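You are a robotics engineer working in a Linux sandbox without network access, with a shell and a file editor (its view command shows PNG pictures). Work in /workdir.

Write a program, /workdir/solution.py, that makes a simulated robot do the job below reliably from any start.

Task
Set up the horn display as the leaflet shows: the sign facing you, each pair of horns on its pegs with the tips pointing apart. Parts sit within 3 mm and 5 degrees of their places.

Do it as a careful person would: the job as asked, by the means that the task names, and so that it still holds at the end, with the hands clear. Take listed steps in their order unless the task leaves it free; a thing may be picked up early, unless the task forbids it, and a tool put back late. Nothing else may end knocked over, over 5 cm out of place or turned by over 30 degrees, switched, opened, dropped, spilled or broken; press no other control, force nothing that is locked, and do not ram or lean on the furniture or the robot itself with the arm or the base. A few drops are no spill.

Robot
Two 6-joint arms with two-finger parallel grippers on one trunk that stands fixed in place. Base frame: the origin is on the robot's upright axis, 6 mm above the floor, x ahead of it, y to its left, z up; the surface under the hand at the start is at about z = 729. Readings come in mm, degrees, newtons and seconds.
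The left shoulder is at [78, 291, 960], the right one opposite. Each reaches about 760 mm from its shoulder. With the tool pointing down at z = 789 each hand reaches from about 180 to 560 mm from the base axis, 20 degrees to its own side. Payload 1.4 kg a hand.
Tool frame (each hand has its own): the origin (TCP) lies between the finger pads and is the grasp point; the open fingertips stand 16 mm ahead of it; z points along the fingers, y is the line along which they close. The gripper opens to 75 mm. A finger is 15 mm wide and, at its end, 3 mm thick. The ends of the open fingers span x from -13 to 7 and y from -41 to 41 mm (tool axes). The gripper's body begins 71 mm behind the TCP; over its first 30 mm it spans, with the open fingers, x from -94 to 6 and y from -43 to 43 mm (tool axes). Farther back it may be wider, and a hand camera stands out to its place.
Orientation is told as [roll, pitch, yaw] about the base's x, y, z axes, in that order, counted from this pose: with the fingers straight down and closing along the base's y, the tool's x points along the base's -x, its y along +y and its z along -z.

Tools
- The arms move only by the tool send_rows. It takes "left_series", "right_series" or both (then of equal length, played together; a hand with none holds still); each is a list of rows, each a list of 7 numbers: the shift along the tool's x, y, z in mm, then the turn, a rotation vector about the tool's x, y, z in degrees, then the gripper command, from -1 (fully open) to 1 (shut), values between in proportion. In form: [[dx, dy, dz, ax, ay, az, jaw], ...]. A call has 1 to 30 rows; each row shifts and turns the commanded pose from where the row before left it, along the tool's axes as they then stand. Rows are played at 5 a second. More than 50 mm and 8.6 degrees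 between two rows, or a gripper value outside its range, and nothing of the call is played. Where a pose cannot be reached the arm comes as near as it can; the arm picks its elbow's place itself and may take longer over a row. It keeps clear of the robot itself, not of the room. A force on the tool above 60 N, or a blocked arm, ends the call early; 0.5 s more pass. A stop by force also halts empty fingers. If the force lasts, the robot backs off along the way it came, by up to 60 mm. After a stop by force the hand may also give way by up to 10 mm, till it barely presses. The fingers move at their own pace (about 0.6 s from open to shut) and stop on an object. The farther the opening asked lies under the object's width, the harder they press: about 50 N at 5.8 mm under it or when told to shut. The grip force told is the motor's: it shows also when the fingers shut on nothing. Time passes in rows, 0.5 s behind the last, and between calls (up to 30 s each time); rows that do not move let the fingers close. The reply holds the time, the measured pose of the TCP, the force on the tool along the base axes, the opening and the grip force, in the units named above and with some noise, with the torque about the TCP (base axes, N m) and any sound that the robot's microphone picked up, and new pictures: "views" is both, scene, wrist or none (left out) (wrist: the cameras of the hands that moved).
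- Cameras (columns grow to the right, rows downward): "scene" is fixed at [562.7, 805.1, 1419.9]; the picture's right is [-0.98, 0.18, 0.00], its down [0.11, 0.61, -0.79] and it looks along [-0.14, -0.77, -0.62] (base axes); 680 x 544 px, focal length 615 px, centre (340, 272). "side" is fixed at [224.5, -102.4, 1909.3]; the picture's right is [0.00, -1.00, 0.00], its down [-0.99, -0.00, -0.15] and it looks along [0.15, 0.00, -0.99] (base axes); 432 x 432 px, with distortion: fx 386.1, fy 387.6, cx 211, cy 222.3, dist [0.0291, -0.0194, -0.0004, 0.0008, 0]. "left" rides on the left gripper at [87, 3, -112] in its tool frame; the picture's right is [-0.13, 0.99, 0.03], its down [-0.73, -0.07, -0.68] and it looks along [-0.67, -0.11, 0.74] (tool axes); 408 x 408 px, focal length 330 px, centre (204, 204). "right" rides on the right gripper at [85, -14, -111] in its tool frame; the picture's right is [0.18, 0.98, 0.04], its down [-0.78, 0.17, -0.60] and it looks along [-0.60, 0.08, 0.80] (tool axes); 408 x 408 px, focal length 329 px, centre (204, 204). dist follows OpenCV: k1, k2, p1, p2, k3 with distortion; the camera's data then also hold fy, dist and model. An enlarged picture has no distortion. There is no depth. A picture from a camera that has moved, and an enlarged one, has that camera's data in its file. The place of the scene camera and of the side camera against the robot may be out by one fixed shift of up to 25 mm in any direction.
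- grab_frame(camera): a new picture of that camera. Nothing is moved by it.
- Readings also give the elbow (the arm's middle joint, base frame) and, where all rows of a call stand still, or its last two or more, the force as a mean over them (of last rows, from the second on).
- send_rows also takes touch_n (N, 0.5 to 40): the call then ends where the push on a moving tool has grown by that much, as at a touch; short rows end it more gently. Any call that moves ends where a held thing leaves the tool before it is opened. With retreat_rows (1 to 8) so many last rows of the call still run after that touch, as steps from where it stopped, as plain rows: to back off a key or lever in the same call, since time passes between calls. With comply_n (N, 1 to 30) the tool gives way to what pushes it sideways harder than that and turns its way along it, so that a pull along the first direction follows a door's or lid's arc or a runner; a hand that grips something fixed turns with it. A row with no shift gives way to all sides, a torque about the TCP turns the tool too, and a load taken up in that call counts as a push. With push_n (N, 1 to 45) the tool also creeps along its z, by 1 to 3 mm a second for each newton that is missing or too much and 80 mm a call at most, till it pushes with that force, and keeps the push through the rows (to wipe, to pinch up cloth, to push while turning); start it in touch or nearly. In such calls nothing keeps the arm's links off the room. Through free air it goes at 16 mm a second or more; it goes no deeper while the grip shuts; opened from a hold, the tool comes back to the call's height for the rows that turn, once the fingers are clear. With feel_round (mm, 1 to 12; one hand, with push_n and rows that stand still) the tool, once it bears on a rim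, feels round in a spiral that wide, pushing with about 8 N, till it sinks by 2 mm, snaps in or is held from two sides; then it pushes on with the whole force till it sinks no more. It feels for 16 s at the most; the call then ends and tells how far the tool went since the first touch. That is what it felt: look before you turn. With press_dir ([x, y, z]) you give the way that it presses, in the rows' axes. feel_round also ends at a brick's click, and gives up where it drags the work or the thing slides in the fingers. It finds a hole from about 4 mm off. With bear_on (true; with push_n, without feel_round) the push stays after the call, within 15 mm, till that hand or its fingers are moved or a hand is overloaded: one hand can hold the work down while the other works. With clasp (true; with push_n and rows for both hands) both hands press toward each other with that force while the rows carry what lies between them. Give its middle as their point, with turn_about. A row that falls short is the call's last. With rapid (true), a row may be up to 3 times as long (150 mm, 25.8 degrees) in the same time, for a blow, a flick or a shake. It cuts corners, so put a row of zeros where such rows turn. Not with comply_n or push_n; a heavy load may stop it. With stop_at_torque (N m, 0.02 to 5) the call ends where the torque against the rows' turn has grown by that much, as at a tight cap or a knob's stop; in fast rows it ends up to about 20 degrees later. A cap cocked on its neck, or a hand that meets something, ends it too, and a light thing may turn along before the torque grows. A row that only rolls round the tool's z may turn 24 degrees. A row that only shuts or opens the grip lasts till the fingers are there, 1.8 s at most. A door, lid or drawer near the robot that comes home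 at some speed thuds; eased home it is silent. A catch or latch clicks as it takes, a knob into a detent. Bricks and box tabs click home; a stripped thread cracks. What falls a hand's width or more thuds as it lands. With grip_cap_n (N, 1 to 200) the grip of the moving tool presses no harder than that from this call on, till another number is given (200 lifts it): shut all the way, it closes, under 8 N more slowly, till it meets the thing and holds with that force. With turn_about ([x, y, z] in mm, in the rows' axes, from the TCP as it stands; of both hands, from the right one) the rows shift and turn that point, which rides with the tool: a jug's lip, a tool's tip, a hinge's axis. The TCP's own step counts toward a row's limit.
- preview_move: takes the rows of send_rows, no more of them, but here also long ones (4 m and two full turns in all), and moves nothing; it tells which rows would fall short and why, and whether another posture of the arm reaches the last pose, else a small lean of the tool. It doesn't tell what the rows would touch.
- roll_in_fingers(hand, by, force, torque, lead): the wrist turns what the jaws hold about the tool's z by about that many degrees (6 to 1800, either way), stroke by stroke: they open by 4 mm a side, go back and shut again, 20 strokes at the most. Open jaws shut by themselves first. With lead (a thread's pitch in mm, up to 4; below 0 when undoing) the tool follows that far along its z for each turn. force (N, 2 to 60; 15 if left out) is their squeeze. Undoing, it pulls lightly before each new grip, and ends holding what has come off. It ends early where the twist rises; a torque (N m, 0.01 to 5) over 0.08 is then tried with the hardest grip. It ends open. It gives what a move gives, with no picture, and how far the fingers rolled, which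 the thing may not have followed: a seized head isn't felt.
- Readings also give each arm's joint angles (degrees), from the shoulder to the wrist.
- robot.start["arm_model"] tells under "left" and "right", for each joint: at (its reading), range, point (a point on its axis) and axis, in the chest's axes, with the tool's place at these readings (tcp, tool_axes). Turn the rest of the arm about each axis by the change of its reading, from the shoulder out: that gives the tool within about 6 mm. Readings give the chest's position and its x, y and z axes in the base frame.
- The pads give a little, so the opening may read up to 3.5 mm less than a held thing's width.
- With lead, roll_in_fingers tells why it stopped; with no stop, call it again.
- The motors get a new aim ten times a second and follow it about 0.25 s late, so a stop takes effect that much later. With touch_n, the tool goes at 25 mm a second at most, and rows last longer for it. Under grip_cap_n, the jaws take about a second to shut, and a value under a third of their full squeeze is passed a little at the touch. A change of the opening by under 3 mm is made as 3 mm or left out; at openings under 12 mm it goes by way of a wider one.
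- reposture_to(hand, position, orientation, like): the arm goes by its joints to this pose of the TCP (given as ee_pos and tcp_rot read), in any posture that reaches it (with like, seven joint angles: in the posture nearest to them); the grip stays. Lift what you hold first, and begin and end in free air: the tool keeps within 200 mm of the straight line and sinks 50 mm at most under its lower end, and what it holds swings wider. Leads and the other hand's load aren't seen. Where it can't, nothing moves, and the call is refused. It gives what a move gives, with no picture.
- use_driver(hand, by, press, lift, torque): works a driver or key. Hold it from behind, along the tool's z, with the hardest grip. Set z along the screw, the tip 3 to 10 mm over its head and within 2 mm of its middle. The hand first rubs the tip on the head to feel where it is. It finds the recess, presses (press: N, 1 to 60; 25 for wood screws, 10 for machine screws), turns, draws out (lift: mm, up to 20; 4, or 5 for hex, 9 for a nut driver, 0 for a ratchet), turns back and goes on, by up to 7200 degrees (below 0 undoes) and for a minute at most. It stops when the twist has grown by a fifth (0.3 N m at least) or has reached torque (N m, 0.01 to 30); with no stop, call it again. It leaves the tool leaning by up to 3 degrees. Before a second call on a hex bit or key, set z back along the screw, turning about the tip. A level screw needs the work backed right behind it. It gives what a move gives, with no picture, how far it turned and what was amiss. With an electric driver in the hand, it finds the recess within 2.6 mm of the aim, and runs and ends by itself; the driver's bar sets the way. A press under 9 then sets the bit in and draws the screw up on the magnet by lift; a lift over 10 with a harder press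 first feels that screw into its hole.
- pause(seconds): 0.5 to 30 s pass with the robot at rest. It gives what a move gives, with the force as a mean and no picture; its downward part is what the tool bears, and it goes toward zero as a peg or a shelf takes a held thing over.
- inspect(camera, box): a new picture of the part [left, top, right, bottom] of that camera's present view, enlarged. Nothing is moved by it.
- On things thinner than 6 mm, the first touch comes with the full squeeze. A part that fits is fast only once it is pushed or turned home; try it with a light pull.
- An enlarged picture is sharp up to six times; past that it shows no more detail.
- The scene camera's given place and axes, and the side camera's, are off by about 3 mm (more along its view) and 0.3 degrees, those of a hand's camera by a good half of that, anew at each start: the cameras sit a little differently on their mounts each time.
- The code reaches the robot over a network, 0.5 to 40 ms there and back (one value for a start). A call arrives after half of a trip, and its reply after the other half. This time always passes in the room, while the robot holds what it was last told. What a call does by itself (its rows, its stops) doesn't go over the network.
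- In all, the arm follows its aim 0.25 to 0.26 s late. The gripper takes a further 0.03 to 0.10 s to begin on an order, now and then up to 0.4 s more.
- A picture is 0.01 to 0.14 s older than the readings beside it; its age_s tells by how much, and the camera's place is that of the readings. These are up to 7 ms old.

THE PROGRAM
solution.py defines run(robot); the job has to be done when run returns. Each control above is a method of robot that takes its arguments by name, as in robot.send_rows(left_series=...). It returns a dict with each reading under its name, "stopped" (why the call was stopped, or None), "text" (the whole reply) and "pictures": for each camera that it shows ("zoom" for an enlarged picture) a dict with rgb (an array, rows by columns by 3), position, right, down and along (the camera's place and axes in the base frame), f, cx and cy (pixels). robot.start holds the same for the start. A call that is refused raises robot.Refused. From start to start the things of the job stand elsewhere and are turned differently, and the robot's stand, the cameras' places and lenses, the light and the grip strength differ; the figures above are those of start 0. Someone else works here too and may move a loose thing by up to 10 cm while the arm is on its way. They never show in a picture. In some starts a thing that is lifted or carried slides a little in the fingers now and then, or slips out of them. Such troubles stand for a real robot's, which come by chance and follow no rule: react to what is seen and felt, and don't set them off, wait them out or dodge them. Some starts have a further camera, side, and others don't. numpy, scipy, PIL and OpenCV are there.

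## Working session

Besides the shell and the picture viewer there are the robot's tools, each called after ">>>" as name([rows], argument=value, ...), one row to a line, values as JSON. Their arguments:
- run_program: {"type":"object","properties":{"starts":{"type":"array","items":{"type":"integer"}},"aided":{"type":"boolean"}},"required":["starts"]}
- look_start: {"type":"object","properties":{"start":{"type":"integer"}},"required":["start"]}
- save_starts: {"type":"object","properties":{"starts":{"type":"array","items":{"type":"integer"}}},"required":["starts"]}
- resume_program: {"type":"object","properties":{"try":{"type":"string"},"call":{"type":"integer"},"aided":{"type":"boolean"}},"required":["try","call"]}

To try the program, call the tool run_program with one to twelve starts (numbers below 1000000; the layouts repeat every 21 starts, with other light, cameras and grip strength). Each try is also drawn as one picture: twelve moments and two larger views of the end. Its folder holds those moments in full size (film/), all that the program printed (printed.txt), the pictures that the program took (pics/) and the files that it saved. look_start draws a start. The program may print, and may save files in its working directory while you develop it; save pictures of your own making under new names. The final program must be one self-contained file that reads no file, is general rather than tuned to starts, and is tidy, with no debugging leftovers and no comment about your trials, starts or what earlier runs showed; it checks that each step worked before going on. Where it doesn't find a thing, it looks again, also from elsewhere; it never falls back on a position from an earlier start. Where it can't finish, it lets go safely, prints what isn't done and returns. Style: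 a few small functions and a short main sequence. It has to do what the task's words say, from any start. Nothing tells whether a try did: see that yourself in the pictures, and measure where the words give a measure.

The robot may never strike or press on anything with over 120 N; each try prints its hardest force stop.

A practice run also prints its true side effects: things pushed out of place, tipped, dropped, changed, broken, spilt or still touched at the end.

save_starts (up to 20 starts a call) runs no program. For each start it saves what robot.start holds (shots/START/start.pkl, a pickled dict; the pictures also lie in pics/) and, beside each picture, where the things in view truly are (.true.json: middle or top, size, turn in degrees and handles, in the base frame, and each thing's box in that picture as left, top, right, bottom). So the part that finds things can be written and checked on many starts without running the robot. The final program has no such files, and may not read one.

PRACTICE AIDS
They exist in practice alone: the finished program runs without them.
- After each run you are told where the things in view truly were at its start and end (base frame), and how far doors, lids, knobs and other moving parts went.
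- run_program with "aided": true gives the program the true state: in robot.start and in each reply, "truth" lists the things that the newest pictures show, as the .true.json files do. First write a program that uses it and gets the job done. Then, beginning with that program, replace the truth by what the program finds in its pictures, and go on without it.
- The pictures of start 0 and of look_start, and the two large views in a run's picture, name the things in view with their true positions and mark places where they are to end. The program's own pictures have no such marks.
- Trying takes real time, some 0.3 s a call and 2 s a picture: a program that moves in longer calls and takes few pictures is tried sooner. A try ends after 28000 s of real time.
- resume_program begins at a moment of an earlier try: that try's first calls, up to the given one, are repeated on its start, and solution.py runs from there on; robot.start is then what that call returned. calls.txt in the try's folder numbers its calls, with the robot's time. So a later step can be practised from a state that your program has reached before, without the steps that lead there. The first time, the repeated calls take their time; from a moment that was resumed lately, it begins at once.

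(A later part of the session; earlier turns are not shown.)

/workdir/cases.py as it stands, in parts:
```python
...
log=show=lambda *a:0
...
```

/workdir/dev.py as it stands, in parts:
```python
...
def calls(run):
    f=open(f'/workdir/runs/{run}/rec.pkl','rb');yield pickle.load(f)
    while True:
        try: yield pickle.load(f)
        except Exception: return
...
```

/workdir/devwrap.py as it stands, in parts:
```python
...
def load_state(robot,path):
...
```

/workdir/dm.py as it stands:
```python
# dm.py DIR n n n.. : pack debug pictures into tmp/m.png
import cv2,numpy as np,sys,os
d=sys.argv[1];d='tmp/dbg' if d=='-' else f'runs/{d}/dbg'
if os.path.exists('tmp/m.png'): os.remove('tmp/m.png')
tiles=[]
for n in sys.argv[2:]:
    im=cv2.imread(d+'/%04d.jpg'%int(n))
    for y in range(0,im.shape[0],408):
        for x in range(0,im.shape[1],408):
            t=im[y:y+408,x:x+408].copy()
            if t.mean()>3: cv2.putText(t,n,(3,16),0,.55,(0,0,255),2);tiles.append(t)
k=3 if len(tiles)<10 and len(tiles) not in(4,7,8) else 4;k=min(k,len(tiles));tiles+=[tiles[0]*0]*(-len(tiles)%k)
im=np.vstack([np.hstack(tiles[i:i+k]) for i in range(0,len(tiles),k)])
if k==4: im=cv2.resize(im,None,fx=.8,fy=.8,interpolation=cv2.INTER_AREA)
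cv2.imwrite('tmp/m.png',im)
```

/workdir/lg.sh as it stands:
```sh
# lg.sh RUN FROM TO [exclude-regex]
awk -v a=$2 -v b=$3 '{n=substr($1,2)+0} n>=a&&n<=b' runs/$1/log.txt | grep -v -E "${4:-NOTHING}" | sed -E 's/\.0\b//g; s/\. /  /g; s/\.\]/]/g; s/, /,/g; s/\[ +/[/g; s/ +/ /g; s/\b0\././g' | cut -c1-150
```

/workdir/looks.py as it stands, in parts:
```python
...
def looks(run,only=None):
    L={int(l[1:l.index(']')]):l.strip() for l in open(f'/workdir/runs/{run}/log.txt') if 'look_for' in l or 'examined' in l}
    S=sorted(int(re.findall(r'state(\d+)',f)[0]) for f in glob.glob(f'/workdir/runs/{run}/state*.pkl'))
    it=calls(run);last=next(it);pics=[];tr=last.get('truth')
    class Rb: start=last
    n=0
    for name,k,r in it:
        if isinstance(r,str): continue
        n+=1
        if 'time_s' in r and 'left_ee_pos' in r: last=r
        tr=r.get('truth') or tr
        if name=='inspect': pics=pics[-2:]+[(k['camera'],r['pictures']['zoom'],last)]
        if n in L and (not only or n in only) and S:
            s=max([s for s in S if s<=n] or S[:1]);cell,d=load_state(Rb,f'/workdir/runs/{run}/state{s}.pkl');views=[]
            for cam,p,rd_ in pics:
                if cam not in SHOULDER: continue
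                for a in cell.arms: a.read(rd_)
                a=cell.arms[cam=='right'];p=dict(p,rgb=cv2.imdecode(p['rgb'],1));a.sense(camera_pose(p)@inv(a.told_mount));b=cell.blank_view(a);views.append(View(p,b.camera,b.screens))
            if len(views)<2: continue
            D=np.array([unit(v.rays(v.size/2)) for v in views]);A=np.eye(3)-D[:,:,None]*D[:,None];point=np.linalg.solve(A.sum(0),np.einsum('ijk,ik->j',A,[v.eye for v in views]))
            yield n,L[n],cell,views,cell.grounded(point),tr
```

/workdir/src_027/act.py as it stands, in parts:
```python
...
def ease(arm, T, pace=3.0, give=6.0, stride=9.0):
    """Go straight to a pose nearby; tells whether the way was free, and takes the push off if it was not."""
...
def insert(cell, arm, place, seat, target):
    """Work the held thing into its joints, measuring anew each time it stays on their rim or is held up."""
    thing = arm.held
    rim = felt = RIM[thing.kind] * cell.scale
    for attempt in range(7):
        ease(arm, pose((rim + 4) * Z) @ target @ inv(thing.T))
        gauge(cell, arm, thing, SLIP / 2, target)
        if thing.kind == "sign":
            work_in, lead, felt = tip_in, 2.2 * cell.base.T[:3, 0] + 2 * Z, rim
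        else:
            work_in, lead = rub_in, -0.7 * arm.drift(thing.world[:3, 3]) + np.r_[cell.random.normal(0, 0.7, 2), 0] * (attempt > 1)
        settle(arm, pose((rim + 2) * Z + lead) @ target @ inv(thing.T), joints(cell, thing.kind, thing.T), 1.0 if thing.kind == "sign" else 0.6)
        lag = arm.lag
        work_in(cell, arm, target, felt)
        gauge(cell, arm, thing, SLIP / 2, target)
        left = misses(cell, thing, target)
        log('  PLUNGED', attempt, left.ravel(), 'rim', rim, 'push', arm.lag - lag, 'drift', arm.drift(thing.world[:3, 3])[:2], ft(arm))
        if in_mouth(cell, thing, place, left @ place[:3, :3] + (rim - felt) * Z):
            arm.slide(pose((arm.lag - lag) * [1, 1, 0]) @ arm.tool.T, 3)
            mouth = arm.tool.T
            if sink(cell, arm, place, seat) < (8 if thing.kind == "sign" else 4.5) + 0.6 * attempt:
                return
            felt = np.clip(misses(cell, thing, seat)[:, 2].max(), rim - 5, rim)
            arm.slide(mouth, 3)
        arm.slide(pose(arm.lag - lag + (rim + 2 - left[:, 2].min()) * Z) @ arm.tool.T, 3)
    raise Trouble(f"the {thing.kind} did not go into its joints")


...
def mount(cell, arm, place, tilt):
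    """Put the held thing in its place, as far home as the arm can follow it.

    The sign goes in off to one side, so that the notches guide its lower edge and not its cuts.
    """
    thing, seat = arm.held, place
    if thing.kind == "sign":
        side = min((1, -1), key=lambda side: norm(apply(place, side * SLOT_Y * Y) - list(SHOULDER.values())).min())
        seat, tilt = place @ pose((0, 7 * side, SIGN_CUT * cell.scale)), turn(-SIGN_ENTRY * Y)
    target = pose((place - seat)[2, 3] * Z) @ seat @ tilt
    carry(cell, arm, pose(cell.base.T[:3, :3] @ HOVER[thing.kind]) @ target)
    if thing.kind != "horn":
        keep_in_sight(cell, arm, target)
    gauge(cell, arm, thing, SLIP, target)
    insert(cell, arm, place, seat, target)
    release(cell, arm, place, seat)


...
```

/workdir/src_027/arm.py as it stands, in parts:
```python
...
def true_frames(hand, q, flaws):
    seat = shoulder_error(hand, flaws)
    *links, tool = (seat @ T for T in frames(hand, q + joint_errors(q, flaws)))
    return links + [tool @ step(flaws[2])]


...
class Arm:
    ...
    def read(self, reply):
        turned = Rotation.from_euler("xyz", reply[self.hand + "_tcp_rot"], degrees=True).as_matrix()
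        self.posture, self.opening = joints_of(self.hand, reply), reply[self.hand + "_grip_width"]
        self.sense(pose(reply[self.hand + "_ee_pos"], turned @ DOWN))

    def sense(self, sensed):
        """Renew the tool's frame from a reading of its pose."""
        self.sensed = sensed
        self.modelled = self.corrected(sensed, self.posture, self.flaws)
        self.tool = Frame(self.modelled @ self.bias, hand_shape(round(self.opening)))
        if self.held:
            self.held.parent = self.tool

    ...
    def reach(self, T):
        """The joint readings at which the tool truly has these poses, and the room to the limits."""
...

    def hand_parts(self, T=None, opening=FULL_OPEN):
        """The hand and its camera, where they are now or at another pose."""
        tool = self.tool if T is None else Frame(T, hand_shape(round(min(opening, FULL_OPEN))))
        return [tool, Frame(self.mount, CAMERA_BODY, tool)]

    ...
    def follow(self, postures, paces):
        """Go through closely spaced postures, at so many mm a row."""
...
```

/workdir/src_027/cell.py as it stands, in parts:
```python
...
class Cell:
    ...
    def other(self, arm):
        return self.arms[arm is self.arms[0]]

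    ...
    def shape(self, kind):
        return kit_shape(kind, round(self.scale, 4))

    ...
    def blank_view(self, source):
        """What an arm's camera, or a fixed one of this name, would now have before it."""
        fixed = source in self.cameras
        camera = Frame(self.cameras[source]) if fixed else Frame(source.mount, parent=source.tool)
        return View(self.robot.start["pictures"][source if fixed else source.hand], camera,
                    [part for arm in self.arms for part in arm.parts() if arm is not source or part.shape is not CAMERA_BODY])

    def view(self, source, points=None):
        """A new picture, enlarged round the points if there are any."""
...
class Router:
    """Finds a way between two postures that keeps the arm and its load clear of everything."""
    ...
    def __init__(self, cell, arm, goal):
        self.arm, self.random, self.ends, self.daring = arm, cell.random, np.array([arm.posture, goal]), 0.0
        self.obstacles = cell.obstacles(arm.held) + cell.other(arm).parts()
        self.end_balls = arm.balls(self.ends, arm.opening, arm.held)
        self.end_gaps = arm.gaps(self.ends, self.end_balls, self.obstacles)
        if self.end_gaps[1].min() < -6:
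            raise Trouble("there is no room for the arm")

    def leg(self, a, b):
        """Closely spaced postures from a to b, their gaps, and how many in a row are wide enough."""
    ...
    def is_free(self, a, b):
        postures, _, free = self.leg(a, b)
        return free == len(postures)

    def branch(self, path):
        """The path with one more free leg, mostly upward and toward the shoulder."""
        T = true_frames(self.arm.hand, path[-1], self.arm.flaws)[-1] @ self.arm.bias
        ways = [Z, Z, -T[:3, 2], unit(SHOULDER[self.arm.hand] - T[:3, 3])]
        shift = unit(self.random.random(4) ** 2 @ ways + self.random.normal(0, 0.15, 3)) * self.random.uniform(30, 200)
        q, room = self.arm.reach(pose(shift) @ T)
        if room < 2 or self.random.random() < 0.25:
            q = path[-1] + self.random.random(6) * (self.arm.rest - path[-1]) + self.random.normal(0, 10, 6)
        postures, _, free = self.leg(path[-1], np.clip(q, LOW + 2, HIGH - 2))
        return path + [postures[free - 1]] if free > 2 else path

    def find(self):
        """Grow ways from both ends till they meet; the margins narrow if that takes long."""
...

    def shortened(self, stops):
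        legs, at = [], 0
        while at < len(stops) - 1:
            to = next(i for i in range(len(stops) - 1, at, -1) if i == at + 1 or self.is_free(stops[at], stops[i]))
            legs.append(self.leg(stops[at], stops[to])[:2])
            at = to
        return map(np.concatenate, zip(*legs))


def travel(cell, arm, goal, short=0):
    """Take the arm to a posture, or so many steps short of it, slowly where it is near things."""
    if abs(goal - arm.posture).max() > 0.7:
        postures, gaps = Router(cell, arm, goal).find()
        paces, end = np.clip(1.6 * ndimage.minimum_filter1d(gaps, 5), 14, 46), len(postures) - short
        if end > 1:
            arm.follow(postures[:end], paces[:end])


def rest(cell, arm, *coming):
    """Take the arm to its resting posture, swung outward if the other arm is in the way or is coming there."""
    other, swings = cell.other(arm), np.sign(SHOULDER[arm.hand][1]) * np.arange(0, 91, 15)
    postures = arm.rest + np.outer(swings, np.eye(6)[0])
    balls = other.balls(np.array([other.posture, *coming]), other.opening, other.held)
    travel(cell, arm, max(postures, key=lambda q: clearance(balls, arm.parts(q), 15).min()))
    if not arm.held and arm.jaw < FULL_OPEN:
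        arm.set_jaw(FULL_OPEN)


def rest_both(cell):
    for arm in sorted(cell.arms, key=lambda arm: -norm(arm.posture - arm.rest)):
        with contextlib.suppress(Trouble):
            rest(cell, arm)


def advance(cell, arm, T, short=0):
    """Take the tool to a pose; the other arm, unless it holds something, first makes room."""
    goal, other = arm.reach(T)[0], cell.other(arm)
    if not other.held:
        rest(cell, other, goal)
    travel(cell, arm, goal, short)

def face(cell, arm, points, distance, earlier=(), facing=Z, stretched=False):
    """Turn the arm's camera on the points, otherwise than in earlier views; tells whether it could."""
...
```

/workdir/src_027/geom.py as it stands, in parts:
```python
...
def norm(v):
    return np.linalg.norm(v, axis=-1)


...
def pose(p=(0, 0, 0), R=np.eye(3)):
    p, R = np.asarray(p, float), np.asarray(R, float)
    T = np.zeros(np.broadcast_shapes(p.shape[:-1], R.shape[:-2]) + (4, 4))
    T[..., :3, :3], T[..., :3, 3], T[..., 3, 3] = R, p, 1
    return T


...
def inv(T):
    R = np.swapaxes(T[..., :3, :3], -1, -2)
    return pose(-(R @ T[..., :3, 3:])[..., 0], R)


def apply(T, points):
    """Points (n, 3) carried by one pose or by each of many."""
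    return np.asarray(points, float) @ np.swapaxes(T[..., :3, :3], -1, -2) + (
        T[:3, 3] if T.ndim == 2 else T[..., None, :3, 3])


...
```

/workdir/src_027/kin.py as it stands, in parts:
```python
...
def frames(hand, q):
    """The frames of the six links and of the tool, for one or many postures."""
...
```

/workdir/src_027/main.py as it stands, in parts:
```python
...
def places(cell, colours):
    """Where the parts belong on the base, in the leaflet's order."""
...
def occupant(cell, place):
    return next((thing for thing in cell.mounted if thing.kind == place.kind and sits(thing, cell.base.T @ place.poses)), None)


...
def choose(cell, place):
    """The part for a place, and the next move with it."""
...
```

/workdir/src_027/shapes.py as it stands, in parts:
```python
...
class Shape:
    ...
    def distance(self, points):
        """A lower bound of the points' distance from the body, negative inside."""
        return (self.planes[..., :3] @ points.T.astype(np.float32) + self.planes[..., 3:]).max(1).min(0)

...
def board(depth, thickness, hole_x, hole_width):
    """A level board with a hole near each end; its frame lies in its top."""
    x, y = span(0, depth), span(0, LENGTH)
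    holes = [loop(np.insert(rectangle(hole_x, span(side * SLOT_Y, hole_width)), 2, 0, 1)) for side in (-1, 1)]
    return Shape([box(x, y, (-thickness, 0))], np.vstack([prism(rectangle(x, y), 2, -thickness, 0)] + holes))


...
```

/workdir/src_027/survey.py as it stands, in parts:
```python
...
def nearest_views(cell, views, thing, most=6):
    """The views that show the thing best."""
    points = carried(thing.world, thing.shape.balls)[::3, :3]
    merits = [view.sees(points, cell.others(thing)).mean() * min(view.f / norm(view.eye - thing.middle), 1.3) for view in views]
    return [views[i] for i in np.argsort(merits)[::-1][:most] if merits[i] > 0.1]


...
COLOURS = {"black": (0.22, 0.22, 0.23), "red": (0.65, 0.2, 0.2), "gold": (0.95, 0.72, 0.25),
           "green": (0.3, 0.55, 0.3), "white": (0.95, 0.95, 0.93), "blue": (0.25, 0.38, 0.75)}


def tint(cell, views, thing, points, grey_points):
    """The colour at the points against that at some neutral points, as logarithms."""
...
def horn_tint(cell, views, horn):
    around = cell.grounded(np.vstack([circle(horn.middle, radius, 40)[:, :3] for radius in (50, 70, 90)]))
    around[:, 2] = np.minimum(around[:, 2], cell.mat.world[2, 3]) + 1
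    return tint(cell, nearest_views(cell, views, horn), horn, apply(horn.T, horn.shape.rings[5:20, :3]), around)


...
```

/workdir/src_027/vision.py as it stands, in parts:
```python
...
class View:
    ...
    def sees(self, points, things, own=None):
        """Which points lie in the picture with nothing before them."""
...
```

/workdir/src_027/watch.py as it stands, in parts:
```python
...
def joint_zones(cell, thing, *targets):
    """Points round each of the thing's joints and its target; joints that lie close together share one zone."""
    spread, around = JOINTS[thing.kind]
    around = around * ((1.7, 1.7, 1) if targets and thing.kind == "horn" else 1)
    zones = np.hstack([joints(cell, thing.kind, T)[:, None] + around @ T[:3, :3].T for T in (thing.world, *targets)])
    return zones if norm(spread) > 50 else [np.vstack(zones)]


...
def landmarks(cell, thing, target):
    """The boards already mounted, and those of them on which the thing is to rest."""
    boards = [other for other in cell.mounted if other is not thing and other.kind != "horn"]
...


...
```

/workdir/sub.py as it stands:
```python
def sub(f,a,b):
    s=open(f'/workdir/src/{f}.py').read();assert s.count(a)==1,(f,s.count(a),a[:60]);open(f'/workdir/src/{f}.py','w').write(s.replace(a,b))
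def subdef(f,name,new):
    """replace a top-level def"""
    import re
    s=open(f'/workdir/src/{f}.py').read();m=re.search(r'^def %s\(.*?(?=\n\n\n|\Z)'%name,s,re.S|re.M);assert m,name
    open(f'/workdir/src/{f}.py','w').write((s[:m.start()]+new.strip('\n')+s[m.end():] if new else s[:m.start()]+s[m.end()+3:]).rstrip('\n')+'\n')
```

```bash
cd /workdir; cat > tmp/a.py <<'E'
from sub import *
sub('survey','''    return tint(cell, nearest_views(cell, views, horn), horn, apply(horn.T, horn.shape.rings[5:20, :3]), around)
''','''    return tint(cell, nearest_views(cell, views, horn), horn, apply(horn.T, horn.shape.rings[5:20, :3]), around) + np.log(MAT_GREY)
''')
sub('survey','''"blue": (0.25, 0.38, 0.75)}
''','''"blue": (0.25, 0.38, 0.75)}
MAT_GREY = 0.73
''')
sub('cell','''        self.arm, self.random, self.ends, self.daring = arm, cell.random, np.array([arm.posture, goal]), 0.0
''','''        self.cell, self.arm, self.random, self.ends, self.daring = cell, arm, cell.random, np.array([arm.posture, goal]), 0.0
''')
sub('cell','''        T = true_frames(self.arm.hand, path[-1], self.arm.flaws)[-1] @ self.arm.bias
''','''        T = self.arm.tool_at(path[-1])
''')
sub('arm','''    def hand_parts(self,''','''    def tool_at(self, q):
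        return true_frames(self.hand, q, self.flaws)[-1] @ self.bias

    def hand_parts(self,''')
s=open('src/cell.py').read()
a=s.index('    def shortened(');b=s.index('def rest(')
s=s[:a]+'''    def shortened(self, stops):
        if len(stops) < 3:
            return stops
        to = next(i for i in range(len(stops) - 1, 0, -1) if i == 1 or self.is_free(stops[0], stops[i]))
        return stops[:1] + self.shortened(stops[to:])

    def hazard(self, *stops):
        """How badly the load would fare if it slipped between these stops: worse from high up, and near the display."""
        base, moves = self.cell.base, np.diff(stops, axis=0)
        middles = (self.arm.tool_at(stops[:-1] + np.linspace(0.1, 0.9, 5)[:, None, None] * moves)
                   @ self.arm.held.T @ pose(self.arm.held.shape.middle))[..., :3, 3]
        local = apply(inv(base.T), middles)
        harm = 1 + (np.maximum(local[..., 2] - 30, 0) / 55) ** 2 + 5 / (1 + np.exp(base.shape.distance(local * [1, 1, 0]) / 20))
        return harm.mean(0) @ norm(moves * self.LEVERS)

    def lowered(self, stops):
        """The way, bent bit by bit so that the load keeps low and beside the display."""
        stops = [q for a, b in zip(stops, stops[1:])
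                 for q in np.linspace(a, b, int(norm((b - a) * self.LEVERS) / 160) + 2, False)] + stops[-1:]
        for i in self.random.integers(1, len(stops) - 1, 700):
            before, here, after = stops[i - 1:i + 2]
            blend = here + self.random.random() ** 2 * ((before + after) / 2 - here)
            q, room = self.arm.reach(pose(self.random.normal(-6 * Z, 16) * self.random.random() * 2) @ self.arm.tool_at(blend))
            better = room > 3 and self.hazard(before, q, after) < self.hazard(before, here, after)
            if better and self.is_free(before, q) and self.is_free(q, after):
                stops[i] = q
        return stops


def travel(cell, arm, goal, short=0):
    """Take the arm to a posture, or so many steps short of it, slowly where it is near things."""
    if abs(goal - arm.posture).max() > 0.7:
        router, fastest = Router(cell, arm, goal), 46
        stops = router.find()
        if arm.held and arm.held.kind == "horn" and abs(goal - arm.posture).max() > 12:
            stops, fastest = router.lowered(stops), 24
        postures, gaps = map(np.concatenate, zip(*(router.leg(a, b)[:2] for a, b in zip(stops, stops[1:]))))
        paces, end = np.clip(1.6 * ndimage.minimum_filter1d(gaps, 5), 14, fastest), len(postures) - short
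        if end > 1:
            arm.follow(postures[:end], paces[:end])


'''+s[b:]
open('src/cell.py','w').write(s)
E
python - < tmp/a.py; cat dev.py | head -40; grep -n "def distance" -A12 src/shapes.py; cat bench.py | head -30
```

```text
import os
os.environ['OPENBLAS_NUM_THREADS']='1'
import pickle,json,glob,time,sys
for _f in 'head geom kin shapes vision hand arm cell calib survey plan watch act main'.split():
    if os.path.exists(f'/workdir/src/{_f}.py'): exec(compile(open(f'/workdir/src/{_f}.py').read(),f'/workdir/src/{_f}.py','exec'))
exec(open('/workdir/explib.py').read())
from mont import mont
from truth import truth,start
cv2.setNumThreads(1)
def load(n): return pickle.load(open(glob.glob(f'/workdir/runs/{n}/log.pkl')[0],'rb'))
def bgr(p): return np.ascontiguousarray(p['rgb'][...,::-1])
def draw(v,things,scene=(),k=1,g=1):
    im=cv2.resize((255*(v.rgb[...,::-1]/255)**g).astype('u1'),None,fx=k,fy=k,interpolation=cv2.INTER_CUBIC)
    for t in things:
        W=t.world;P=apply(W,t.shape.outline(apply(inv(W),v.eye))[:,:3]);P=P[v.sees(P,scene if t in scene else [t,*scene],t)]
        for u in (v.project(P)+.5)*k-.5: cv2.circle(im,tuple(np.round(u*16).astype(int)),16,(255,255,0),-1,cv2.LINE_AA,4)
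    return im
class End(BaseException): pass
def calls(run):
    f=open(f'/workdir/runs/{run}/rec.pkl','rb');yield pickle.load(f)
    while True:
        try: yield pickle.load(f)
        except Exception: return
class Replay:
    replay=True
    class Refused(Exception): pass
    def __init__(s,run,upto=1e9): s.it=calls(run);s.start=s.last=next(s.it);s.n=0;s.upto=upto;s.truth=s.start.get('truth')
    def __getattr__(s,name):
        if name[0]=='_': raise AttributeError(name)
        def call(**k):
            c=next(s.it,None)
            if c is None or s.n>=s.upto: raise End()
            if c[0]!=name: print('DIVERGED',s.n,name,c[0]);raise End()
            r=c[2]
            if isinstance(r,str): raise s.Refused(r)
            s.n+=1
            for p in r['pictures'].values(): p['rgb']=cv2.imdecode(p['rgb'],1)
            if 'time_s' in r: s.last=r
            if r.get('truth'): s.truth=r['truth']
            return r
62:    def distance(self, points):
63-        """A lower bound of the points' distance from the body, negative inside."""
64-        return (self.planes[..., :3] @ points.T.astype(np.float32) + self.planes[..., 3:]).max(1).min(0)
65-
66-    @functools.cached_property
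67-    def sketches(self):
68-        """A fixed number of visible outline points for each direction of SPHERE."""
69-        sketches = []
70-        for eye in self.middle + 500 * SPHERE:
71-            points = self.outline(eye)
72-            hidden = self.hides(eye, points[:, :3], -0.05)
73-            points = points[~hidden | hidden.all()]
74-            sketches.append(points[np.linspace(0, len(points) - 1, int(self.radius / 2) + 6).astype(int)])
# robustness of measure(): python bench.py RUN [kinds] [every]
from cases import *
import dev
np.set_printoptions(precision=1,suppress=True,linewidth=160)
dev.log=dev.show=lambda *a:0
rng=np.random.default_rng(0);R=collections.defaultdict(list);t0=time.time()
import inspect
def grain(view):
    if not hasattr(view,'g'):
        im=cv2.blur(view.rgb.astype(np.float32),(1,5))[::5]
        view.g=np.median(norm(ndimage.gaussian_filter1d(np.log(im+25)@CONTRAST,.9,axis=1,order=1)))
    return view.g
dev.grain=grain
if os.environ.get('N'): exec(inspect.getsource(dev.edge_peaks).replace('max(0.006, 2.5 * np.median(slope))',os.environ['N']),dev.__dict__)
if os.environ.get('W'): dev.Shape.plainness=lambda s,e:np.ones(len(s.edges))
kinds=sys.argv[2].split(',');every=int(sys.argv[3])
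for run in sys.argv[1].split(','):
  for i,d in enumerate(cases(run)):
    kind=d['things'][d['thing']][1]
    if kind not in kinds or i%every or not d['holder'] or abs(np.linalg.det(d['result'])-1)>2e-3: continue
    def go(seat=np.zeros(6),arm=np.zeros(6),T=None):
        c,shots,thing,sigma,boards,sup=build(d)
        if T is not None: thing.T=T[0];thing.parent.T=T[1]
        thing.T=step(seat)@thing.T;thing.parent.T=thing.parent.T@step(arm)
        sh=dev.measure(c,shots,thing,sigma,boards,sup);return c,thing,sh
    c,ref,sh=go();T=(ref.T,ref.parent.world);c,ref,sh=go(T=T);T=(ref.T,ref.parent.world)
    def err(W,H): return norm(joints(c,kind,W)-joints(c,kind,ref.world)).max() if d['boards'] else norm(joints(c,kind,H)-joints(c,kind,ref.T)).max()
    e=[norm(joints(c,kind,d['result'])-joints(c,kind,ref.world)).max()]
    for mm,deg in ((0,0),(4,2),(15,12)):
        a=rng.uniform(0,7);_,t,s=go(np.r_[mm*np.cos(a),0,mm*np.sin(a),0,deg*rng.choice([-1,1]),0],np.r_[rng.normal(0,1.5,3),rng.normal(0,.2,3)],T);e.append(err(t.world,t.T))
```

```bash
cd /workdir; cat > t33.py <<'E'
# carry paths of horns: before and after lowering
from looks import *
np.set_printoptions(precision=0,suppress=True,linewidth=160)
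for run in sys.argv[1].split(','):
  it=calls(run);st=next(it)
  class Rb: start=st
  S=sorted(int(re.findall(r'state(\d+)',f)[0]) for f in glob.glob(f'/workdir/runs/{run}/state*.pkl'))
  for s in S[5:17:2]:
    cell,d=load_state(Rb,f'/workdir/runs/{run}/state{s}.pkl')
    def put(a,q): a.posture=q;a.sense(frames(a.hand,q)[-1])
    for a in cell.arms: put(a,a.rest)
    P=next((P for P in places(cell,d['colours']) if not occupant(cell,P)),None)
    if P is None or P.kind!='horn': continue
    try: t,m=choose(cell,P)
    except Exception as e: continue
    if not m.arm: continue
    a=m.arm;put(a,a.reach(pose(26*Z)@t.T@m.grip.pose)[0]);t.parent=a.tool;t.T=inv(m.grip.pose);a.held=t;a.opening=m.grip.width
    goal=a.reach(pose(26*Z)@m.target@m.grip.tilt@m.grip.pose)[0]
    try:
        r=Router(cell,a,goal);s0=r.find()
    except Trouble as e: print(e);continue
    t0=time.time();s1=r.lowered(s0);t1=time.time()-t0
    o=[]
    for ss in (s0,s1):
        q,g=map(np.concatenate,zip(*(r.leg(x,y)[:2] for x,y in zip(ss,ss[1:]))))
        z=apply(inv(cell.base.T),(a.tool_at(q)@t.T@pose(t.shape.middle))[:,:3,3])[:,2]+19.5
        o.append('n%d haz%.0f z mean %.0f max %.0f gap med %.0f'%(len(q),sum(r.hazard(x,y) for x,y in zip(ss,ss[1:])),z.mean(),z.max(),np.median(g)))
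    print(run[4:],s,m.how,'end z %.0f'%z[-1],'|',o[0],'|',o[1],'%.1fs'%t1,len(s1),flush=True)
E
python t33.py 027_start76,027_start91,027_start95
```

```text
Traceback (most recent call last):
  File "/workdir/t33.py", line 22, in <module>
    t0=time.time();s1=r.lowered(s0);t1=time.time()-t0
                      ~~~~~~~~~^^^^
  File "/workdir/src/cell.py", line 131, in lowered
    better = room > 3 and self.hazard(before, q, after) < self.hazard(before, here, after)
                          ~~~~~~~~~~~^^^^^^^^^^^^^^^^^^
  File "/workdir/src/cell.py", line 120, in hazard
    harm = 1 + (np.maximum(local[..., 2] - 30, 0) / 55) ** 2 + 5 / (1 + np.exp(base.shape.distance(local * [1, 1, 0]) / 20))
                                                                               ~~~~~~~~~~~~~~~~~~~^^^^^^^^^^^^^^^^^^^
  File "/workdir/src/shapes.py", line 64, in distance
    return (self.planes[..., :3] @ points.T.astype(np.float32) + self.planes[..., 3:]).max(1).min(0)
            ~~~~~~~~~~~~~~~~~~~~~^~~~~~~~~~~~~~~~~~~~~~~~~~~~~
ValueError: matmul: Input operand 1 has a mismatch in its core dimension 0, with gufunc signature (n?,k),(k,m?)->(n?,m?) (size 2 is different from 3)
```

```bash
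cd /workdir; cat > tmp/a.py <<'E'
from sub import *
s=open('src/cell.py').read()
a=s.index('    def hazard(');b=s.index('    def lowered(')
s=s[:a]+'''    def hazard(self, *stops):
        """How badly the load would fare if it slipped between these stops: worse from high up, and near the display."""
        base, load, moves = self.cell.base, self.arm.held, np.diff(stops, axis=0)
        postures = np.vstack([stops[:-1] + part * moves for part in np.linspace(0.1, 0.9, 5)])
        middles = apply(inv(base.T) @ self.arm.tool_at(postures) @ load.T, [load.shape.middle])[:, 0]
        harm = 1 + (np.maximum(middles[:, 2] - 30, 0) / 55) ** 2 + 5 / (1 + np.exp(base.shape.distance(middles * [1, 1, 0]) / 20))
        return harm.reshape(5, -1).mean(0) @ norm(moves * self.LEVERS)

'''+s[b:]
open('src/cell.py','w').write(s)
E
python - < tmp/a.py; python t33.py 027_start76,027_start91,027_start95
```

```text
start76 555 mount end z 162 | n90 haz7595 z mean 168 max 208 gap med 30 | n97 haz2660 z mean 92 max 162 gap med 18 1.2s 11
start76 666 mount end z 162 | n77 haz13507 z mean 216 max 336 gap med 30 | n61 haz2082 z mean 111 max 162 gap med 15 1.1s 10
start76 1114 mount end z 120 | n81 haz10111 z mean 183 max 281 gap med 30 | n84 haz2604 z mean 95 max 131 gap med 18 1.2s 11
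start76 1350 set down end z 42 | n46 haz626 z mean 34 max 42 gap med 16 | n55 haz627 z mean 33 max 42 gap med 15 0.7s 6
start76 1641 mount end z 78 | n92 haz7705 z mean 158 max 192 gap med 30 | n92 haz2009 z mean 69 max 86 gap med 17 1.2s 13
start76 1809 set down end z 42 | n50 haz668 z mean 44 max 47 gap med 29 | n61 haz668 z mean 44 max 48 gap med 29 0.7s 7
start91 581 mount end z 165 | n69 haz5272 z mean 150 max 209 gap med 22 | n75 haz2532 z mean 104 max 165 gap med 13 1.2s 10
start91 775 set down end z 60 | n70 haz2076 z mean 96 max 153 gap med 30 | n75 haz820 z mean 50 max 60 gap med 11 1.0s 10
start91 1124 mount end z 122 | n83 haz7487 z mean 164 max 255 gap med 30 | n76 haz1754 z mean 92 max 122 gap med 19 1.2s 11
start91 1217 mount end z 122 | n91 haz6775 z mean 147 max 227 gap med 30 | n90 haz1957 z mean 78 max 122 gap med 18 1.1s 11
start91 1318 set down end z 49 | n80 haz2254 z mean 100 max 152 gap med 30 | n74 haz701 z mean 46 max 51 gap med 16 0.9s 11
start91 1465 mount end z 79 | n79 haz8979 z mean 178 max 295 gap med 30 | n72 haz1175 z mean 65 max 79 gap med 14 1.1s 10
start95 577 mount end z 167 | n85 haz15404 z mean 222 max 351 gap med 30 | n78 haz2133 z mean 89 max 167 gap med 10 1.1s 11
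start95 704 mount end z 167 | n86 haz15804 z mean 217 max 343 gap med 30 | n91 haz5000 z mean 135 max 192 gap med 17 1.2s 11
```

```bash
cd /workdir; cat > tmp/a.py <<'E'
from sub import *
s=open('src/cell.py').read()
a=s.index('    def hazard(');b=s.index('def travel(')
s=s[:a]+'''    def hazard(self, a, b):
        """How risky a leg is for a load that may slip: more so high up, near the display and close to things."""
        (postures, gaps, free), base, load = self.leg(a, b), self.cell.base, self.arm.held
        middles = apply(inv(base.T) @ self.arm.tool_at(postures) @ load.T, [load.shape.middle])[:, 0]
        falls, aside = np.maximum(middles[:, 2] - 30, 0), base.shape.distance(middles * [1, 1, 0])
        risks = 0.5 + (falls / 55) ** 2 + 5 / (1 + np.exp(aside / 20)) + (22 / np.maximum(gaps, 6)) ** 2
        return risks.mean() * norm((b - a) * self.LEVERS) + 1e5 * (free < len(postures))

    def lowered(self, stops):
        """The way, bent bit by bit to lessen its hazard."""
        stops = [q for a, b in zip(stops, stops[1:])
                 for q in np.linspace(a, b, int(norm((b - a) * self.LEVERS) / 160) + 2, False)] + stops[-1:]
        hazards = [self.hazard(a, b) for a, b in zip(stops, stops[1:])]
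        for i in self.random.integers(1, len(stops) - 1, 50 * len(stops)):
            before, here, after = stops[i - 1:i + 2]
            blend = here + self.random.random() ** 2 * ((before + after) / 2 - here)
            q, room = self.arm.reach(pose(self.random.normal(-12 * Z, 32) * self.random.random()) @ self.arm.tool_at(blend))
            trial = [self.hazard(before, q), self.hazard(q, after)] if room > 3 else [np.inf]
            if sum(trial) < min(sum(hazards[i - 1:i + 1]), 1e5):
                stops[i], hazards[i - 1:i + 1] = q, trial
        return stops


'''+s[b:]
open('src/cell.py','w').write(s)
E
python - < tmp/a.py; python t33.py 027_start76,027_start91,027_start95
```

```text
start76 555 mount end z 162 | n90 haz8114 z mean 168 max 208 gap med 30 | n93 haz3403 z mean 104 max 165 gap med 30 1.9s 11
start76 666 mount end z 162 | n77 haz13781 z mean 216 max 336 gap med 30 | n67 haz2794 z mean 115 max 172 gap med 24 1.9s 10
start76 1114 mount end z 120 | n81 haz10630 z mean 183 max 281 gap med 30 | n90 haz3262 z mean 101 max 129 gap med 25 2.2s 11
start76 1350 set down end z 42 | n46 haz1951 z mean 34 max 42 gap med 16 | n60 haz948 z mean 46 max 50 gap med 30 1.1s 6
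start76 1641 mount end z 78 | n92 haz8243 z mean 158 max 192 gap med 30 | n97 haz2809 z mean 85 max 120 gap med 28 2.5s 13
start76 1809 set down end z 42 | n50 haz741 z mean 44 max 47 gap med 29 | n64 haz711 z mean 48 max 50 gap med 30 1.3s 7
start91 581 mount end z 165 | n69 haz6046 z mean 150 max 209 gap med 22 | n80 haz3408 z mean 111 max 172 gap med 21 2.1s 10
start91 775 set down end z 60 | n70 haz2431 z mean 96 max 153 gap med 30 | n76 haz1137 z mean 69 max 74 gap med 29 1.9s 10
start91 1124 mount end z 122 | n83 haz7762 z mean 164 max 255 gap med 30 | n81 haz2227 z mean 96 max 129 gap med 27 2.0s 11
start91 1217 mount end z 122 | n91 haz7086 z mean 147 max 227 gap med 30 | n87 haz2502 z mean 85 max 127 gap med 27 2.2s 11
start91 1318 set down end z 49 | n80 haz2520 z mean 100 max 152 gap med 30 | n78 haz926 z mean 62 max 76 gap med 30 1.8s 11
start91 1465 mount end z 79 | n79 haz9352 z mean 178 max 295 gap med 30 | n74 haz1954 z mean 88 max 102 gap med 28 1.9s 10
start95 577 mount end z 167 | n85 haz15695 z mean 222 max 351 gap med 30 | n86 haz2937 z mean 95 max 172 gap med 26 2.1s 11
start95 704 mount end z 167 | n86 haz16079 z mean 217 max 343 gap med 30 | n92 haz6084 z mean 147 max 194 gap med 25 2.3s 11
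```

```bash
cd /workdir; bash lg.sh 027_start69 1630 1712 "ease|settle|rub"| cut -c1-135
```

```text
[1632] meas horn [1.31] [[.8,46]] seat [-.3 .2 1 -1 3.7 1.2] piv [0 0 0]
[1635] meas horn [1.26,1.26,1.27] [[.72,52],[.81,107]] seat [-2.1 .9 3.7 -.1 -.7 -.2] piv [1.4 -2.1 -1.3]
[1635] off [9.3 6.8 21.5 .2 .1 -.2]
[1638] meas horn [1.33,1.32,1.28] [[.81,45],[.69,61]] seat [0 .1 .2 0 -.4 -.2] piv [0 -.2 -.2]
[1638] off [-0 1.1 14.8 .2 -.8 .1]
[1645] meas horn [1.32,1.16,1.25] [[.82,44],[.65,59]] seat [-.7 -.2 .1 -.1 1.3 .6] piv [-.4 .2 1.2]
[1645] off [.2 .1 12.8 1.2 .7 -.3]
[1645] PLUNGED 0 [0 -.2 12.8 0 -.2 12.8] rim 11.31 push [5.3 -2.1 4.4] drift [.9 -0 ] F[-1.1,-.3,2.5] g27.6/17 lag[6.3 -8.5 1.2]
[1648] meas horn [1.36,1.36,1.27] [[.82,44],[.7,60]] seat [-0 0 0 -0 .2 .1] piv [.1 -.2 -1.1]
[1648] off [-.9 -.7 13 -.5 .5 .1]
[1654] meas horn [1.32,1.31,1.25] [[.82,44],[.65,60]] seat [-.2 0 0 -0 .7 0 ] piv [-.2 .1 .6]
[1654] off [0 .2 12.7 .8 .2 .1]
[1654] PLUNGED 1 [.2 -.1 12.7 .2 -.1 12.7] rim 11.31 push [4.8 -2.4 4.7] drift [.8 -0 ] F[-1,-1.5,1.5] g27.6/17 lag[6.7 -8.9 1.2]
[1657] meas horn [1.34,1.35,1.26] [[.82,44],[.67,61]] seat [0 0 0 0 0 -0] piv [-.3 -.3 -1.3]
[1657] off [-.5 -1.6 13.2 -.9 .1 .1]
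[1664] meas horn [1.31,1.27,1.27] [[.84,43],[.62,65]] seat [-.2 .1 -0 -.2 1.2 .1] piv [.1 1.3 1.1]
[1664] off [-1.2 1.1 12.5 .7 .1 -0 ]
[1664] PLUNGED 2 [1.2 1 12.5 1.2 1 12.5] rim 11.31 push [4.4 -2.8 4.9] drift [.8 -0 ] F[-.4,-.9,3.2] g27.6/17 lag[5.9 -9.7 .8]
[1667] meas horn [1.34,1.34,1.26] [[.85,44],[.63,61]] seat [0 0 0 -0 .2 0 ] piv [.4 -1.1 -1 ]
[1667] off [1.3 -1.7 12.7 -.6 .6 .2]
[1674] meas horn [1.36,1.35,1.28] [[.83,42],[.7,70]] seat [-.2 0 0 -0 .7 .1] piv [-.3 .5 1 ]
[1674] off [-.6 -.7 12.4 .8 -.3 -.1]
[1674] PLUNGED 3 [-.6 .7 12.4 -.6 .7 12.4] rim 11.31 push [2.5 -1.9 4.6] drift [.8 -0 ] F[-.7,-.6,1.1] g27.6/17 lag[5 -9.7 .7]
[1677] meas horn [1.36,1.34,1.28] [[.83,42],[.64,72]] seat [-.1 0 0 -.1 -.1 .1] piv [-.7 1.4 -.9]
[1677] off [-1.7 -1.4 14.2 -.2 .3 .3]
[1687] meas horn [1.3,1.29,1.27] [[.81,43],[.67,69]] seat [-.2 0 .1 -.1 1 .2] piv [.8 -1.3 .7]
[1687] off [1.2 1.6 12.4 .9 0 -.6]
[1687] PLUNGED 4 [1.4 -1.4 12.4 1.4 -1.4 12.4] rim 11.31 push [4.5 -2.3 4.7] drift [.8 -.1] F[-.3,1.4,3.5] g27.6/17 lag[6.1 -9.7 1.1]
[1691] meas horn [1.33,1.33,1.22] [[.8,43],[.64,74]] seat [-0 0 .1 0 .1 -0 ] piv [-.1 -.8 -.7]
[1691] off [.5 -.3 14 -.5 .2 .1]
[1695] meas horn [1.35,1.35,1.22] [[.81,43],[.72,52]] seat [-.1 0 0 -.1 .1 .2] piv [.3 .4 .2]
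[1695] off [-1.4 -3.5 8.5 .1 .6 .1]
[1695] PLUNGED 5 [-3.2 1.9 8.5 -3.2 1.9 8.5] rim 11.31 push [-.1 .5 1.5] drift [.8 -0 ] F[.3,-.5,1.3] g27.6/16 lag[2.6 -7.2 -2.9]
[1699] meas horn [1.36,1.36,1.3] [[.82,43],[.67,74]] seat [.1 0 0 -0 0 -0 ] piv [-.8 1.8 -0 ]
[1699] off [-3 -1.7 15 -.1 .4 .5]
[1706] meas horn [1.33,1.31,1.24] [[.8,43],[.67,67]] seat [-.2 0 0 -0 .6 0 ] piv [.6 -1.2 .3]
[1706] off [1.7 -.1 12.3 .5 -.4 -.6]
[1706] PLUNGED 6 [-.3 -1.7 12.3 -.3 -1.7 12.3] rim 11.31 push [3.4 -2.6 4.8] drift [.8 -.1] F[.5,-.3,1.5] g27.6/16 lag[5.6 -9.4 .4]
[1707] TROUBLE the horn did not go into its joints
```

```bash
cd /workdir; python dm.py 027_start69 1645 1695; bash lg.sh 027_start79 1560 1660 "ease|settle|rub|meas"| cut -c1-135
```

```text
[1561] off [-4.3 4.2 23.1 .7 .7 1 ]
[1565] off [-2.4 .6 12.8 0 .6 .2]
[1571] off [1.7 1.5 7.9 .1 -.2 0 ]
[1571] PLUNGED 0 [-1.7 1.5 7.9 -1.7 1.5 7.9] rim 11.3 push [.2 -.2 1.6] drift [.6 -.3] F[-.7,1.1,.2] g29.9/16 lag[-.9 -4.7 -2 ]
[1572] righted [1.6 1.1 7.6 -.1 -.2 -0 ] F[-.1,.7,-.4] g29.9/16 lag[-.8 -4.5 -2.3]
[1575] SHORT horn 6.18
[1580] off [-2 .4 16.7 1.9 3.1 .3]
[1587] off [.4 1.1 5.9 .7 .6 .5]
[1587] PLUNGED 1 [-1.1 .3 5.9 -1.1 .3 5.9] rim 11.3 push [-.3 1.6 4.1] drift [.6 -.2] F[-1.6,1.2,4.1] g29.6/17 lag[-1.6 -3.9 1.5]
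[1591] off [.3 .6 16.9 .6 .5 .1]
[1599] off [-1 .2 5.9 -.6 1.2 -.1]
[1599] PLUNGED 2 [-.1 -1 5.9 -.1 -1 5.9] rim 11.3 push [5.1 .1 4.7] drift [.6 -.2] F[.7,-.9,4.6] g29.6/17 lag[3.4 -5.3 1.6]
[1603] off [.8 .7 15 .9 .1 -.1]
[1614] off [-.1 1 5.8 -.3 0 0 ]
[1614] PLUNGED 3 [-1 -.2 5.8 -1 -.2 5.8] rim 11.3 push [2.1 2.4 4.6] drift [.6 -.1] F[.2,.1,6.1] g29.6/17 lag[2.1 -3.4 2.3]
[1618] off [.1 1.7 16.4 .8 .2 .1]
[1627] off [-1.4 .3 6.4 -.4 .5 -.1]
[1627] PLUNGED 4 [-.2 -1.4 6.4 -.2 -1.4 6.4] rim 11.3 push [2 -.4 4.8] drift [.6 -.1] F[.7,-1.6,5.4] g29.6/17 lag[.4 -5.5 .8]
[1631] off [-.6 2.8 15.3 .7 .4 .1]
[1641] off [.2 -1.2 7.5 -.9 .6 -.1]
[1641] PLUNGED 5 [1.2 .3 7.5 1.2 .3 7.5] rim 11.3 push [4.3 -1.2 5.1] drift [.6 -.1] F[.2,-1.6,4.3] g29.6/17 lag[1.8 -6.7 .9]
[1645] off [.7 -1.4 15.1 .2 .1 .1]
[1653] off [0 .7 8.3 -.9 .2 -.4]
[1653] PLUNGED 6 [-.7 -0 8.3 -.7 -0 8.3] rim 11.3 push [1.6 .3 4.9] drift [.6 -.1] F[-.2,-2.4,5.8] g29.6/17 lag[2.2 -4 2.5]
[1654] TROUBLE the horn did not go into its joints
```

View /workdir/tmp/m.png

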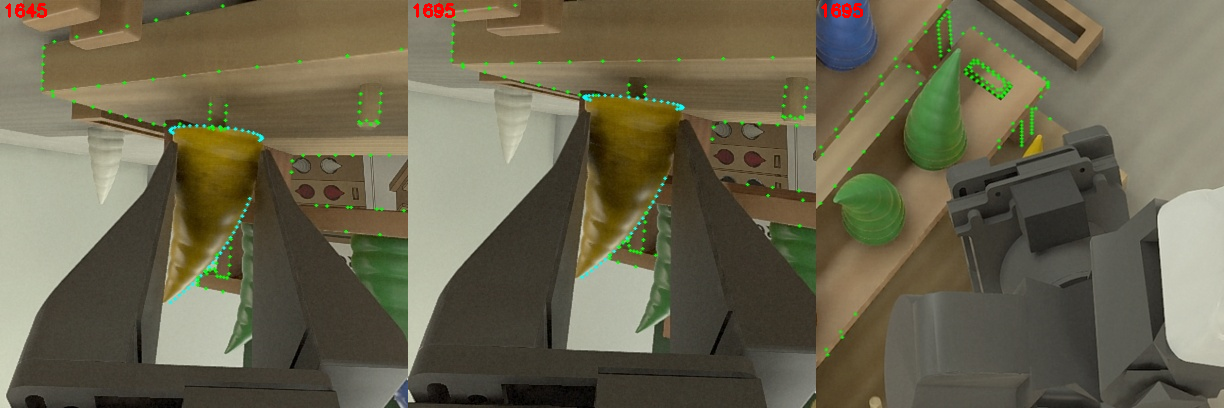

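```bash
cd /workdir; python dm.py 027_start79 1587; bash lg.sh 027_start79 1494 1562 "ease|settle|rub"| cut -c1-135;  bash lg.sh 027_start79 1654 1760 "ease|settle|rub|meas"| cut -c1-135
```

```text
[1494] look_for 20 .79 [.2 2.1 -.8 -.6 .9 8.8] gold gold
[1494] == set down 6.59 left horn gold [-.8 -9.3 25 ] [1.3 8.5 -5.1] [-8.9 1.4 0 ]
[1498] meas horn [1.56] [[.87,95]] seat [.1 .2 -0 .1 -.1 2.6] piv [.4 -.8 2.8]
[1501] meas horn [1.5] [[.83,94]] seat [0 .3 .1 .6 0 1.5] piv [-.5 1.1 .7]
[1507] grip 29.1 30.07 [-.6 -.5 .3 .1 -.1 -0 ] F[-.2,-.9,-.5] g29.1/16 lag[.9 -4.2 -3 ]
[1510] meas horn [1.54] [[.89,66]] seat [-1.6 -.2 -1.3 -.4 2.6 1.3] piv [0 0 0]
[1514] meas horn [1.58] [[.91,66]] seat [.2 0 -.2 .3 -0 -.3] piv [0 0 0]
[1523] down [.8 4.4 -.5 .6 .1 -.2]
[1532] look_for 20 .38 [-5.7 37.6 12.8 -72.7 76.5 -77.7] gold gold
[1539] look_for 110 .75 [-3.3 35.8 -.1 -0 -0 29.9] gold gold
[1539] == mount 1.87 left horn gold [.7 .6 25.3] [-.2 -.8 -10 ] [0 0 0]
[1543] meas horn [1.54] [[.85,97]] seat [-0 -0 -.1 -0 0 1.3] piv [-1.2 .6 1.3]
[1546] meas horn [1.5] [[.82,97]] seat [-0 0 -.1 -0 0 .6] piv [-.3 -.7 1 ]
[1550] grip 29.9 30.44 [-.7 -.2 .7 0 -.1 -.3] F[.5,.3,2.9] g29.9/17 lag[1 -4.4 -3.6]
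[1553] meas horn [1.58] [[.91,68]] seat [-.4 -0 -.3 -.6 0 -.4] piv [0 0 0]
[1557] meas horn [1.54] [[.88,68]] seat [-0 .1 .1 .1 -0 -.3] piv [0 0 0]
[1561] meas horn [1.5,1.5,1.44] [[.83,122],[.76,55]] seat [.2 -0 -.3 .1 -.5 -.3] piv [-1.6 -.1 -2.2]
[1561] off [-4.3 4.2 23.1 .7 .7 1 ]
[1654] TROUBLE the horn did not go into its joints
[1662] follow_base .75 [-.3 -.3 -1.4 .1 .3 -.1] .78
[1662] == set down 3.93 left horn gold [-2.4 2.9 22.6] [1.4 -2.1 -9.7] [2.5 1.7 0 ]
[1677] down [3.1 -5.2 -3.1 -.9 -.4 -.5]
[1686] look_for 20 .75 [5.4 -5.2 .6 -0 -0 1.1] gold gold
[1686] == mount 2.31 left horn gold [.2 4 24 ] [.6 -5.7 -8.2] [0 0 0]
[1698] grip 29.9 30.44 [-.2 .8 -.1 .1 -0 .1] F[-.6,-.3,.2] g29.9/17 lag[.8 -3.6 -5.5]
[1708] off [-1.4 1.1 20.9 .8 -.2 -.3]
[1711] off [-.6 .2 13.7 .3 .4 .1]
[1716] off [.6 -.2 8.7 -.1 .5 .2]
[1716] PLUNGED 0 [.2 .6 8.7 .2 .6 8.7] rim 11.3 push [.1 -1.7 1.3] drift [.6 -.3] F[-.3,-.8,0] g29.9/17 lag[-.6 -5.7 -4.4]
[1717] righted [.4 -.7 7.7 -.2 .4 .1] F[-1.1,1.1,.1] g29.9/17 lag[-.4 -4.2 -5.4]
[1719] SHORT horn 1.74
[1728] AUDIT .84 [.3 -.1 .1 0 -0 -.7]
[1748] CHECK left black horn .71 [.3 .3 -0 0 -0 .5]
[1748] CHECK right black horn .73 [-.3 .5 .7 0 0 .2]
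[1748] CHECK left red horn .78 [-.3 -.5 .1 -0 -0 -1.9]
[1748] CHECK right red horn .73 [.2 .4 .3 0 0 .4]
[1748] CHECK left white horn .81 [-.3 .5 2 .3 .9 1.6]
[1748] CHECK right white horn .78 [-.9 -.2 2.4 -.1 1.4 1 ]
```

View /workdir/tmp/m.png

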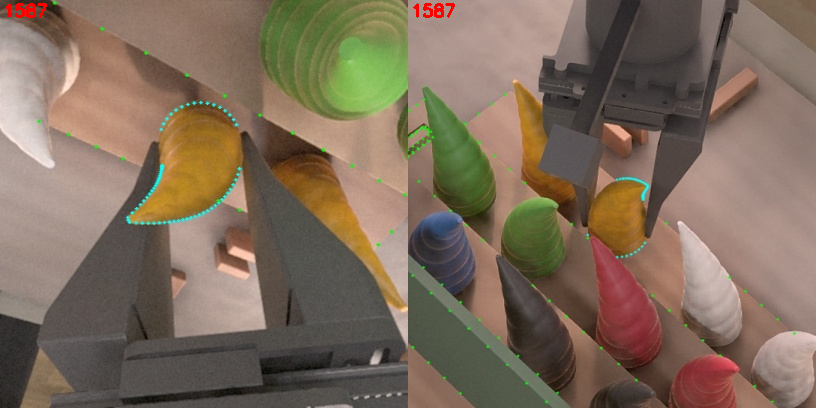

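```bash
cd /workdir; cat > tmp/a.py <<'E'
from sub import *
subdef('watch','keep_in_sight','''
def keep_in_sight(cell, arm, target, anew=False):
    """Turn the idle hand's camera on the held thing's joints, anew or unless two cameras can relate it to its place."""
    idle, zones = cell.other(arm), joint_zones(cell, arm.held, target)
    edges = np.vstack([apply(board.world, board.shape.edges[:, :3]) for board in landmarks(cell, arm.held, target)[0]]) + Z
    own, idling, *fixed = (cell.blank_view(source) for source in (arm, idle, *cell.cameras))
    witnesses = sum(max(view.sees(zone, []).mean() for zone in zones) > (0.7 if view is idling else 0.4) for view in (idling, *fixed))
    log('  sight', witnesses, own.sees(edges, cell.things).sum(), anew)
    if anew or witnesses + (own.sees(edges, cell.things).sum() > 20) < 2:
        log('KEEP IN SIGHT')
        face(cell, idle, np.vstack(zones), 300 if arm.held.kind == "horn" else 380, [own, *fixed] + [idling] * anew)
''')
sub('act','''        ease(arm, pose((rim + 4) * Z) @ target @ inv(thing.T))
''','''        ease(arm, pose((rim + 4) * Z) @ target @ inv(thing.T))
        if attempt in (2, 5):
            keep_in_sight(cell, arm, target, anew=True)
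''')
E
python - < tmp/a.py; grep -n "#####\|TROUBLE\| == " runs/027_start63/log.txt | sed -E 's/ +/ /g' | awk -F'[][]' '$2>440&&$2<900' | cut -c1-140
```

```text
190:[474] ##### sign 510.4
191:[474] == mount 12.82 right sign [ 0. -75.6 35.3] [-0. 1. -9.9] [ 0. -14. 0.]
200:[494] TROUBLE the fingers missed the sign
203:[512] == mount 13.83 right sign [ 0. -75.6 35.3] [-0. 1. -9.9] [ 0. -14. 0.]
212:[531] TROUBLE the fingers missed the sign
215:[549] == mount 14.82 right sign [ 0. -75.6 35.3] [-0. 1. -9.9] [ 0. -14. 0.]
224:[572] TROUBLE the fingers missed the sign
227:[590] == mount 15.82 right sign [ 0. -75.6 35.3] [-0. 1. -9.9] [ 0. -14. 0.]
237:[614] TROUBLE the fingers missed the sign
240:[632] == mount 16.32 right sign [ 0. 11.3 51.8] [-0. 3.1 -9.5] [ 0. -16. 0.]
322:[780] TROUBLE the sign did not go into its joints
325:[787] == mount 15.94 right sign [ 0.1 8.7 49.3] [ 0. 3.1 -9.5] [ 0. -16. 0.]
354:[843] == nudge 0.9 right sign [ -7.7 -162.5 28.9] [ 9.7 0.7 -2.5] [0. 0. 0.]
366:[872] ##### left black horn 854.8
367:[872] == set down 4.41 left horn black [-3. 0.4 24.8] [ 5.2 -0.6 -8.5] [0. 0. 0.]
```

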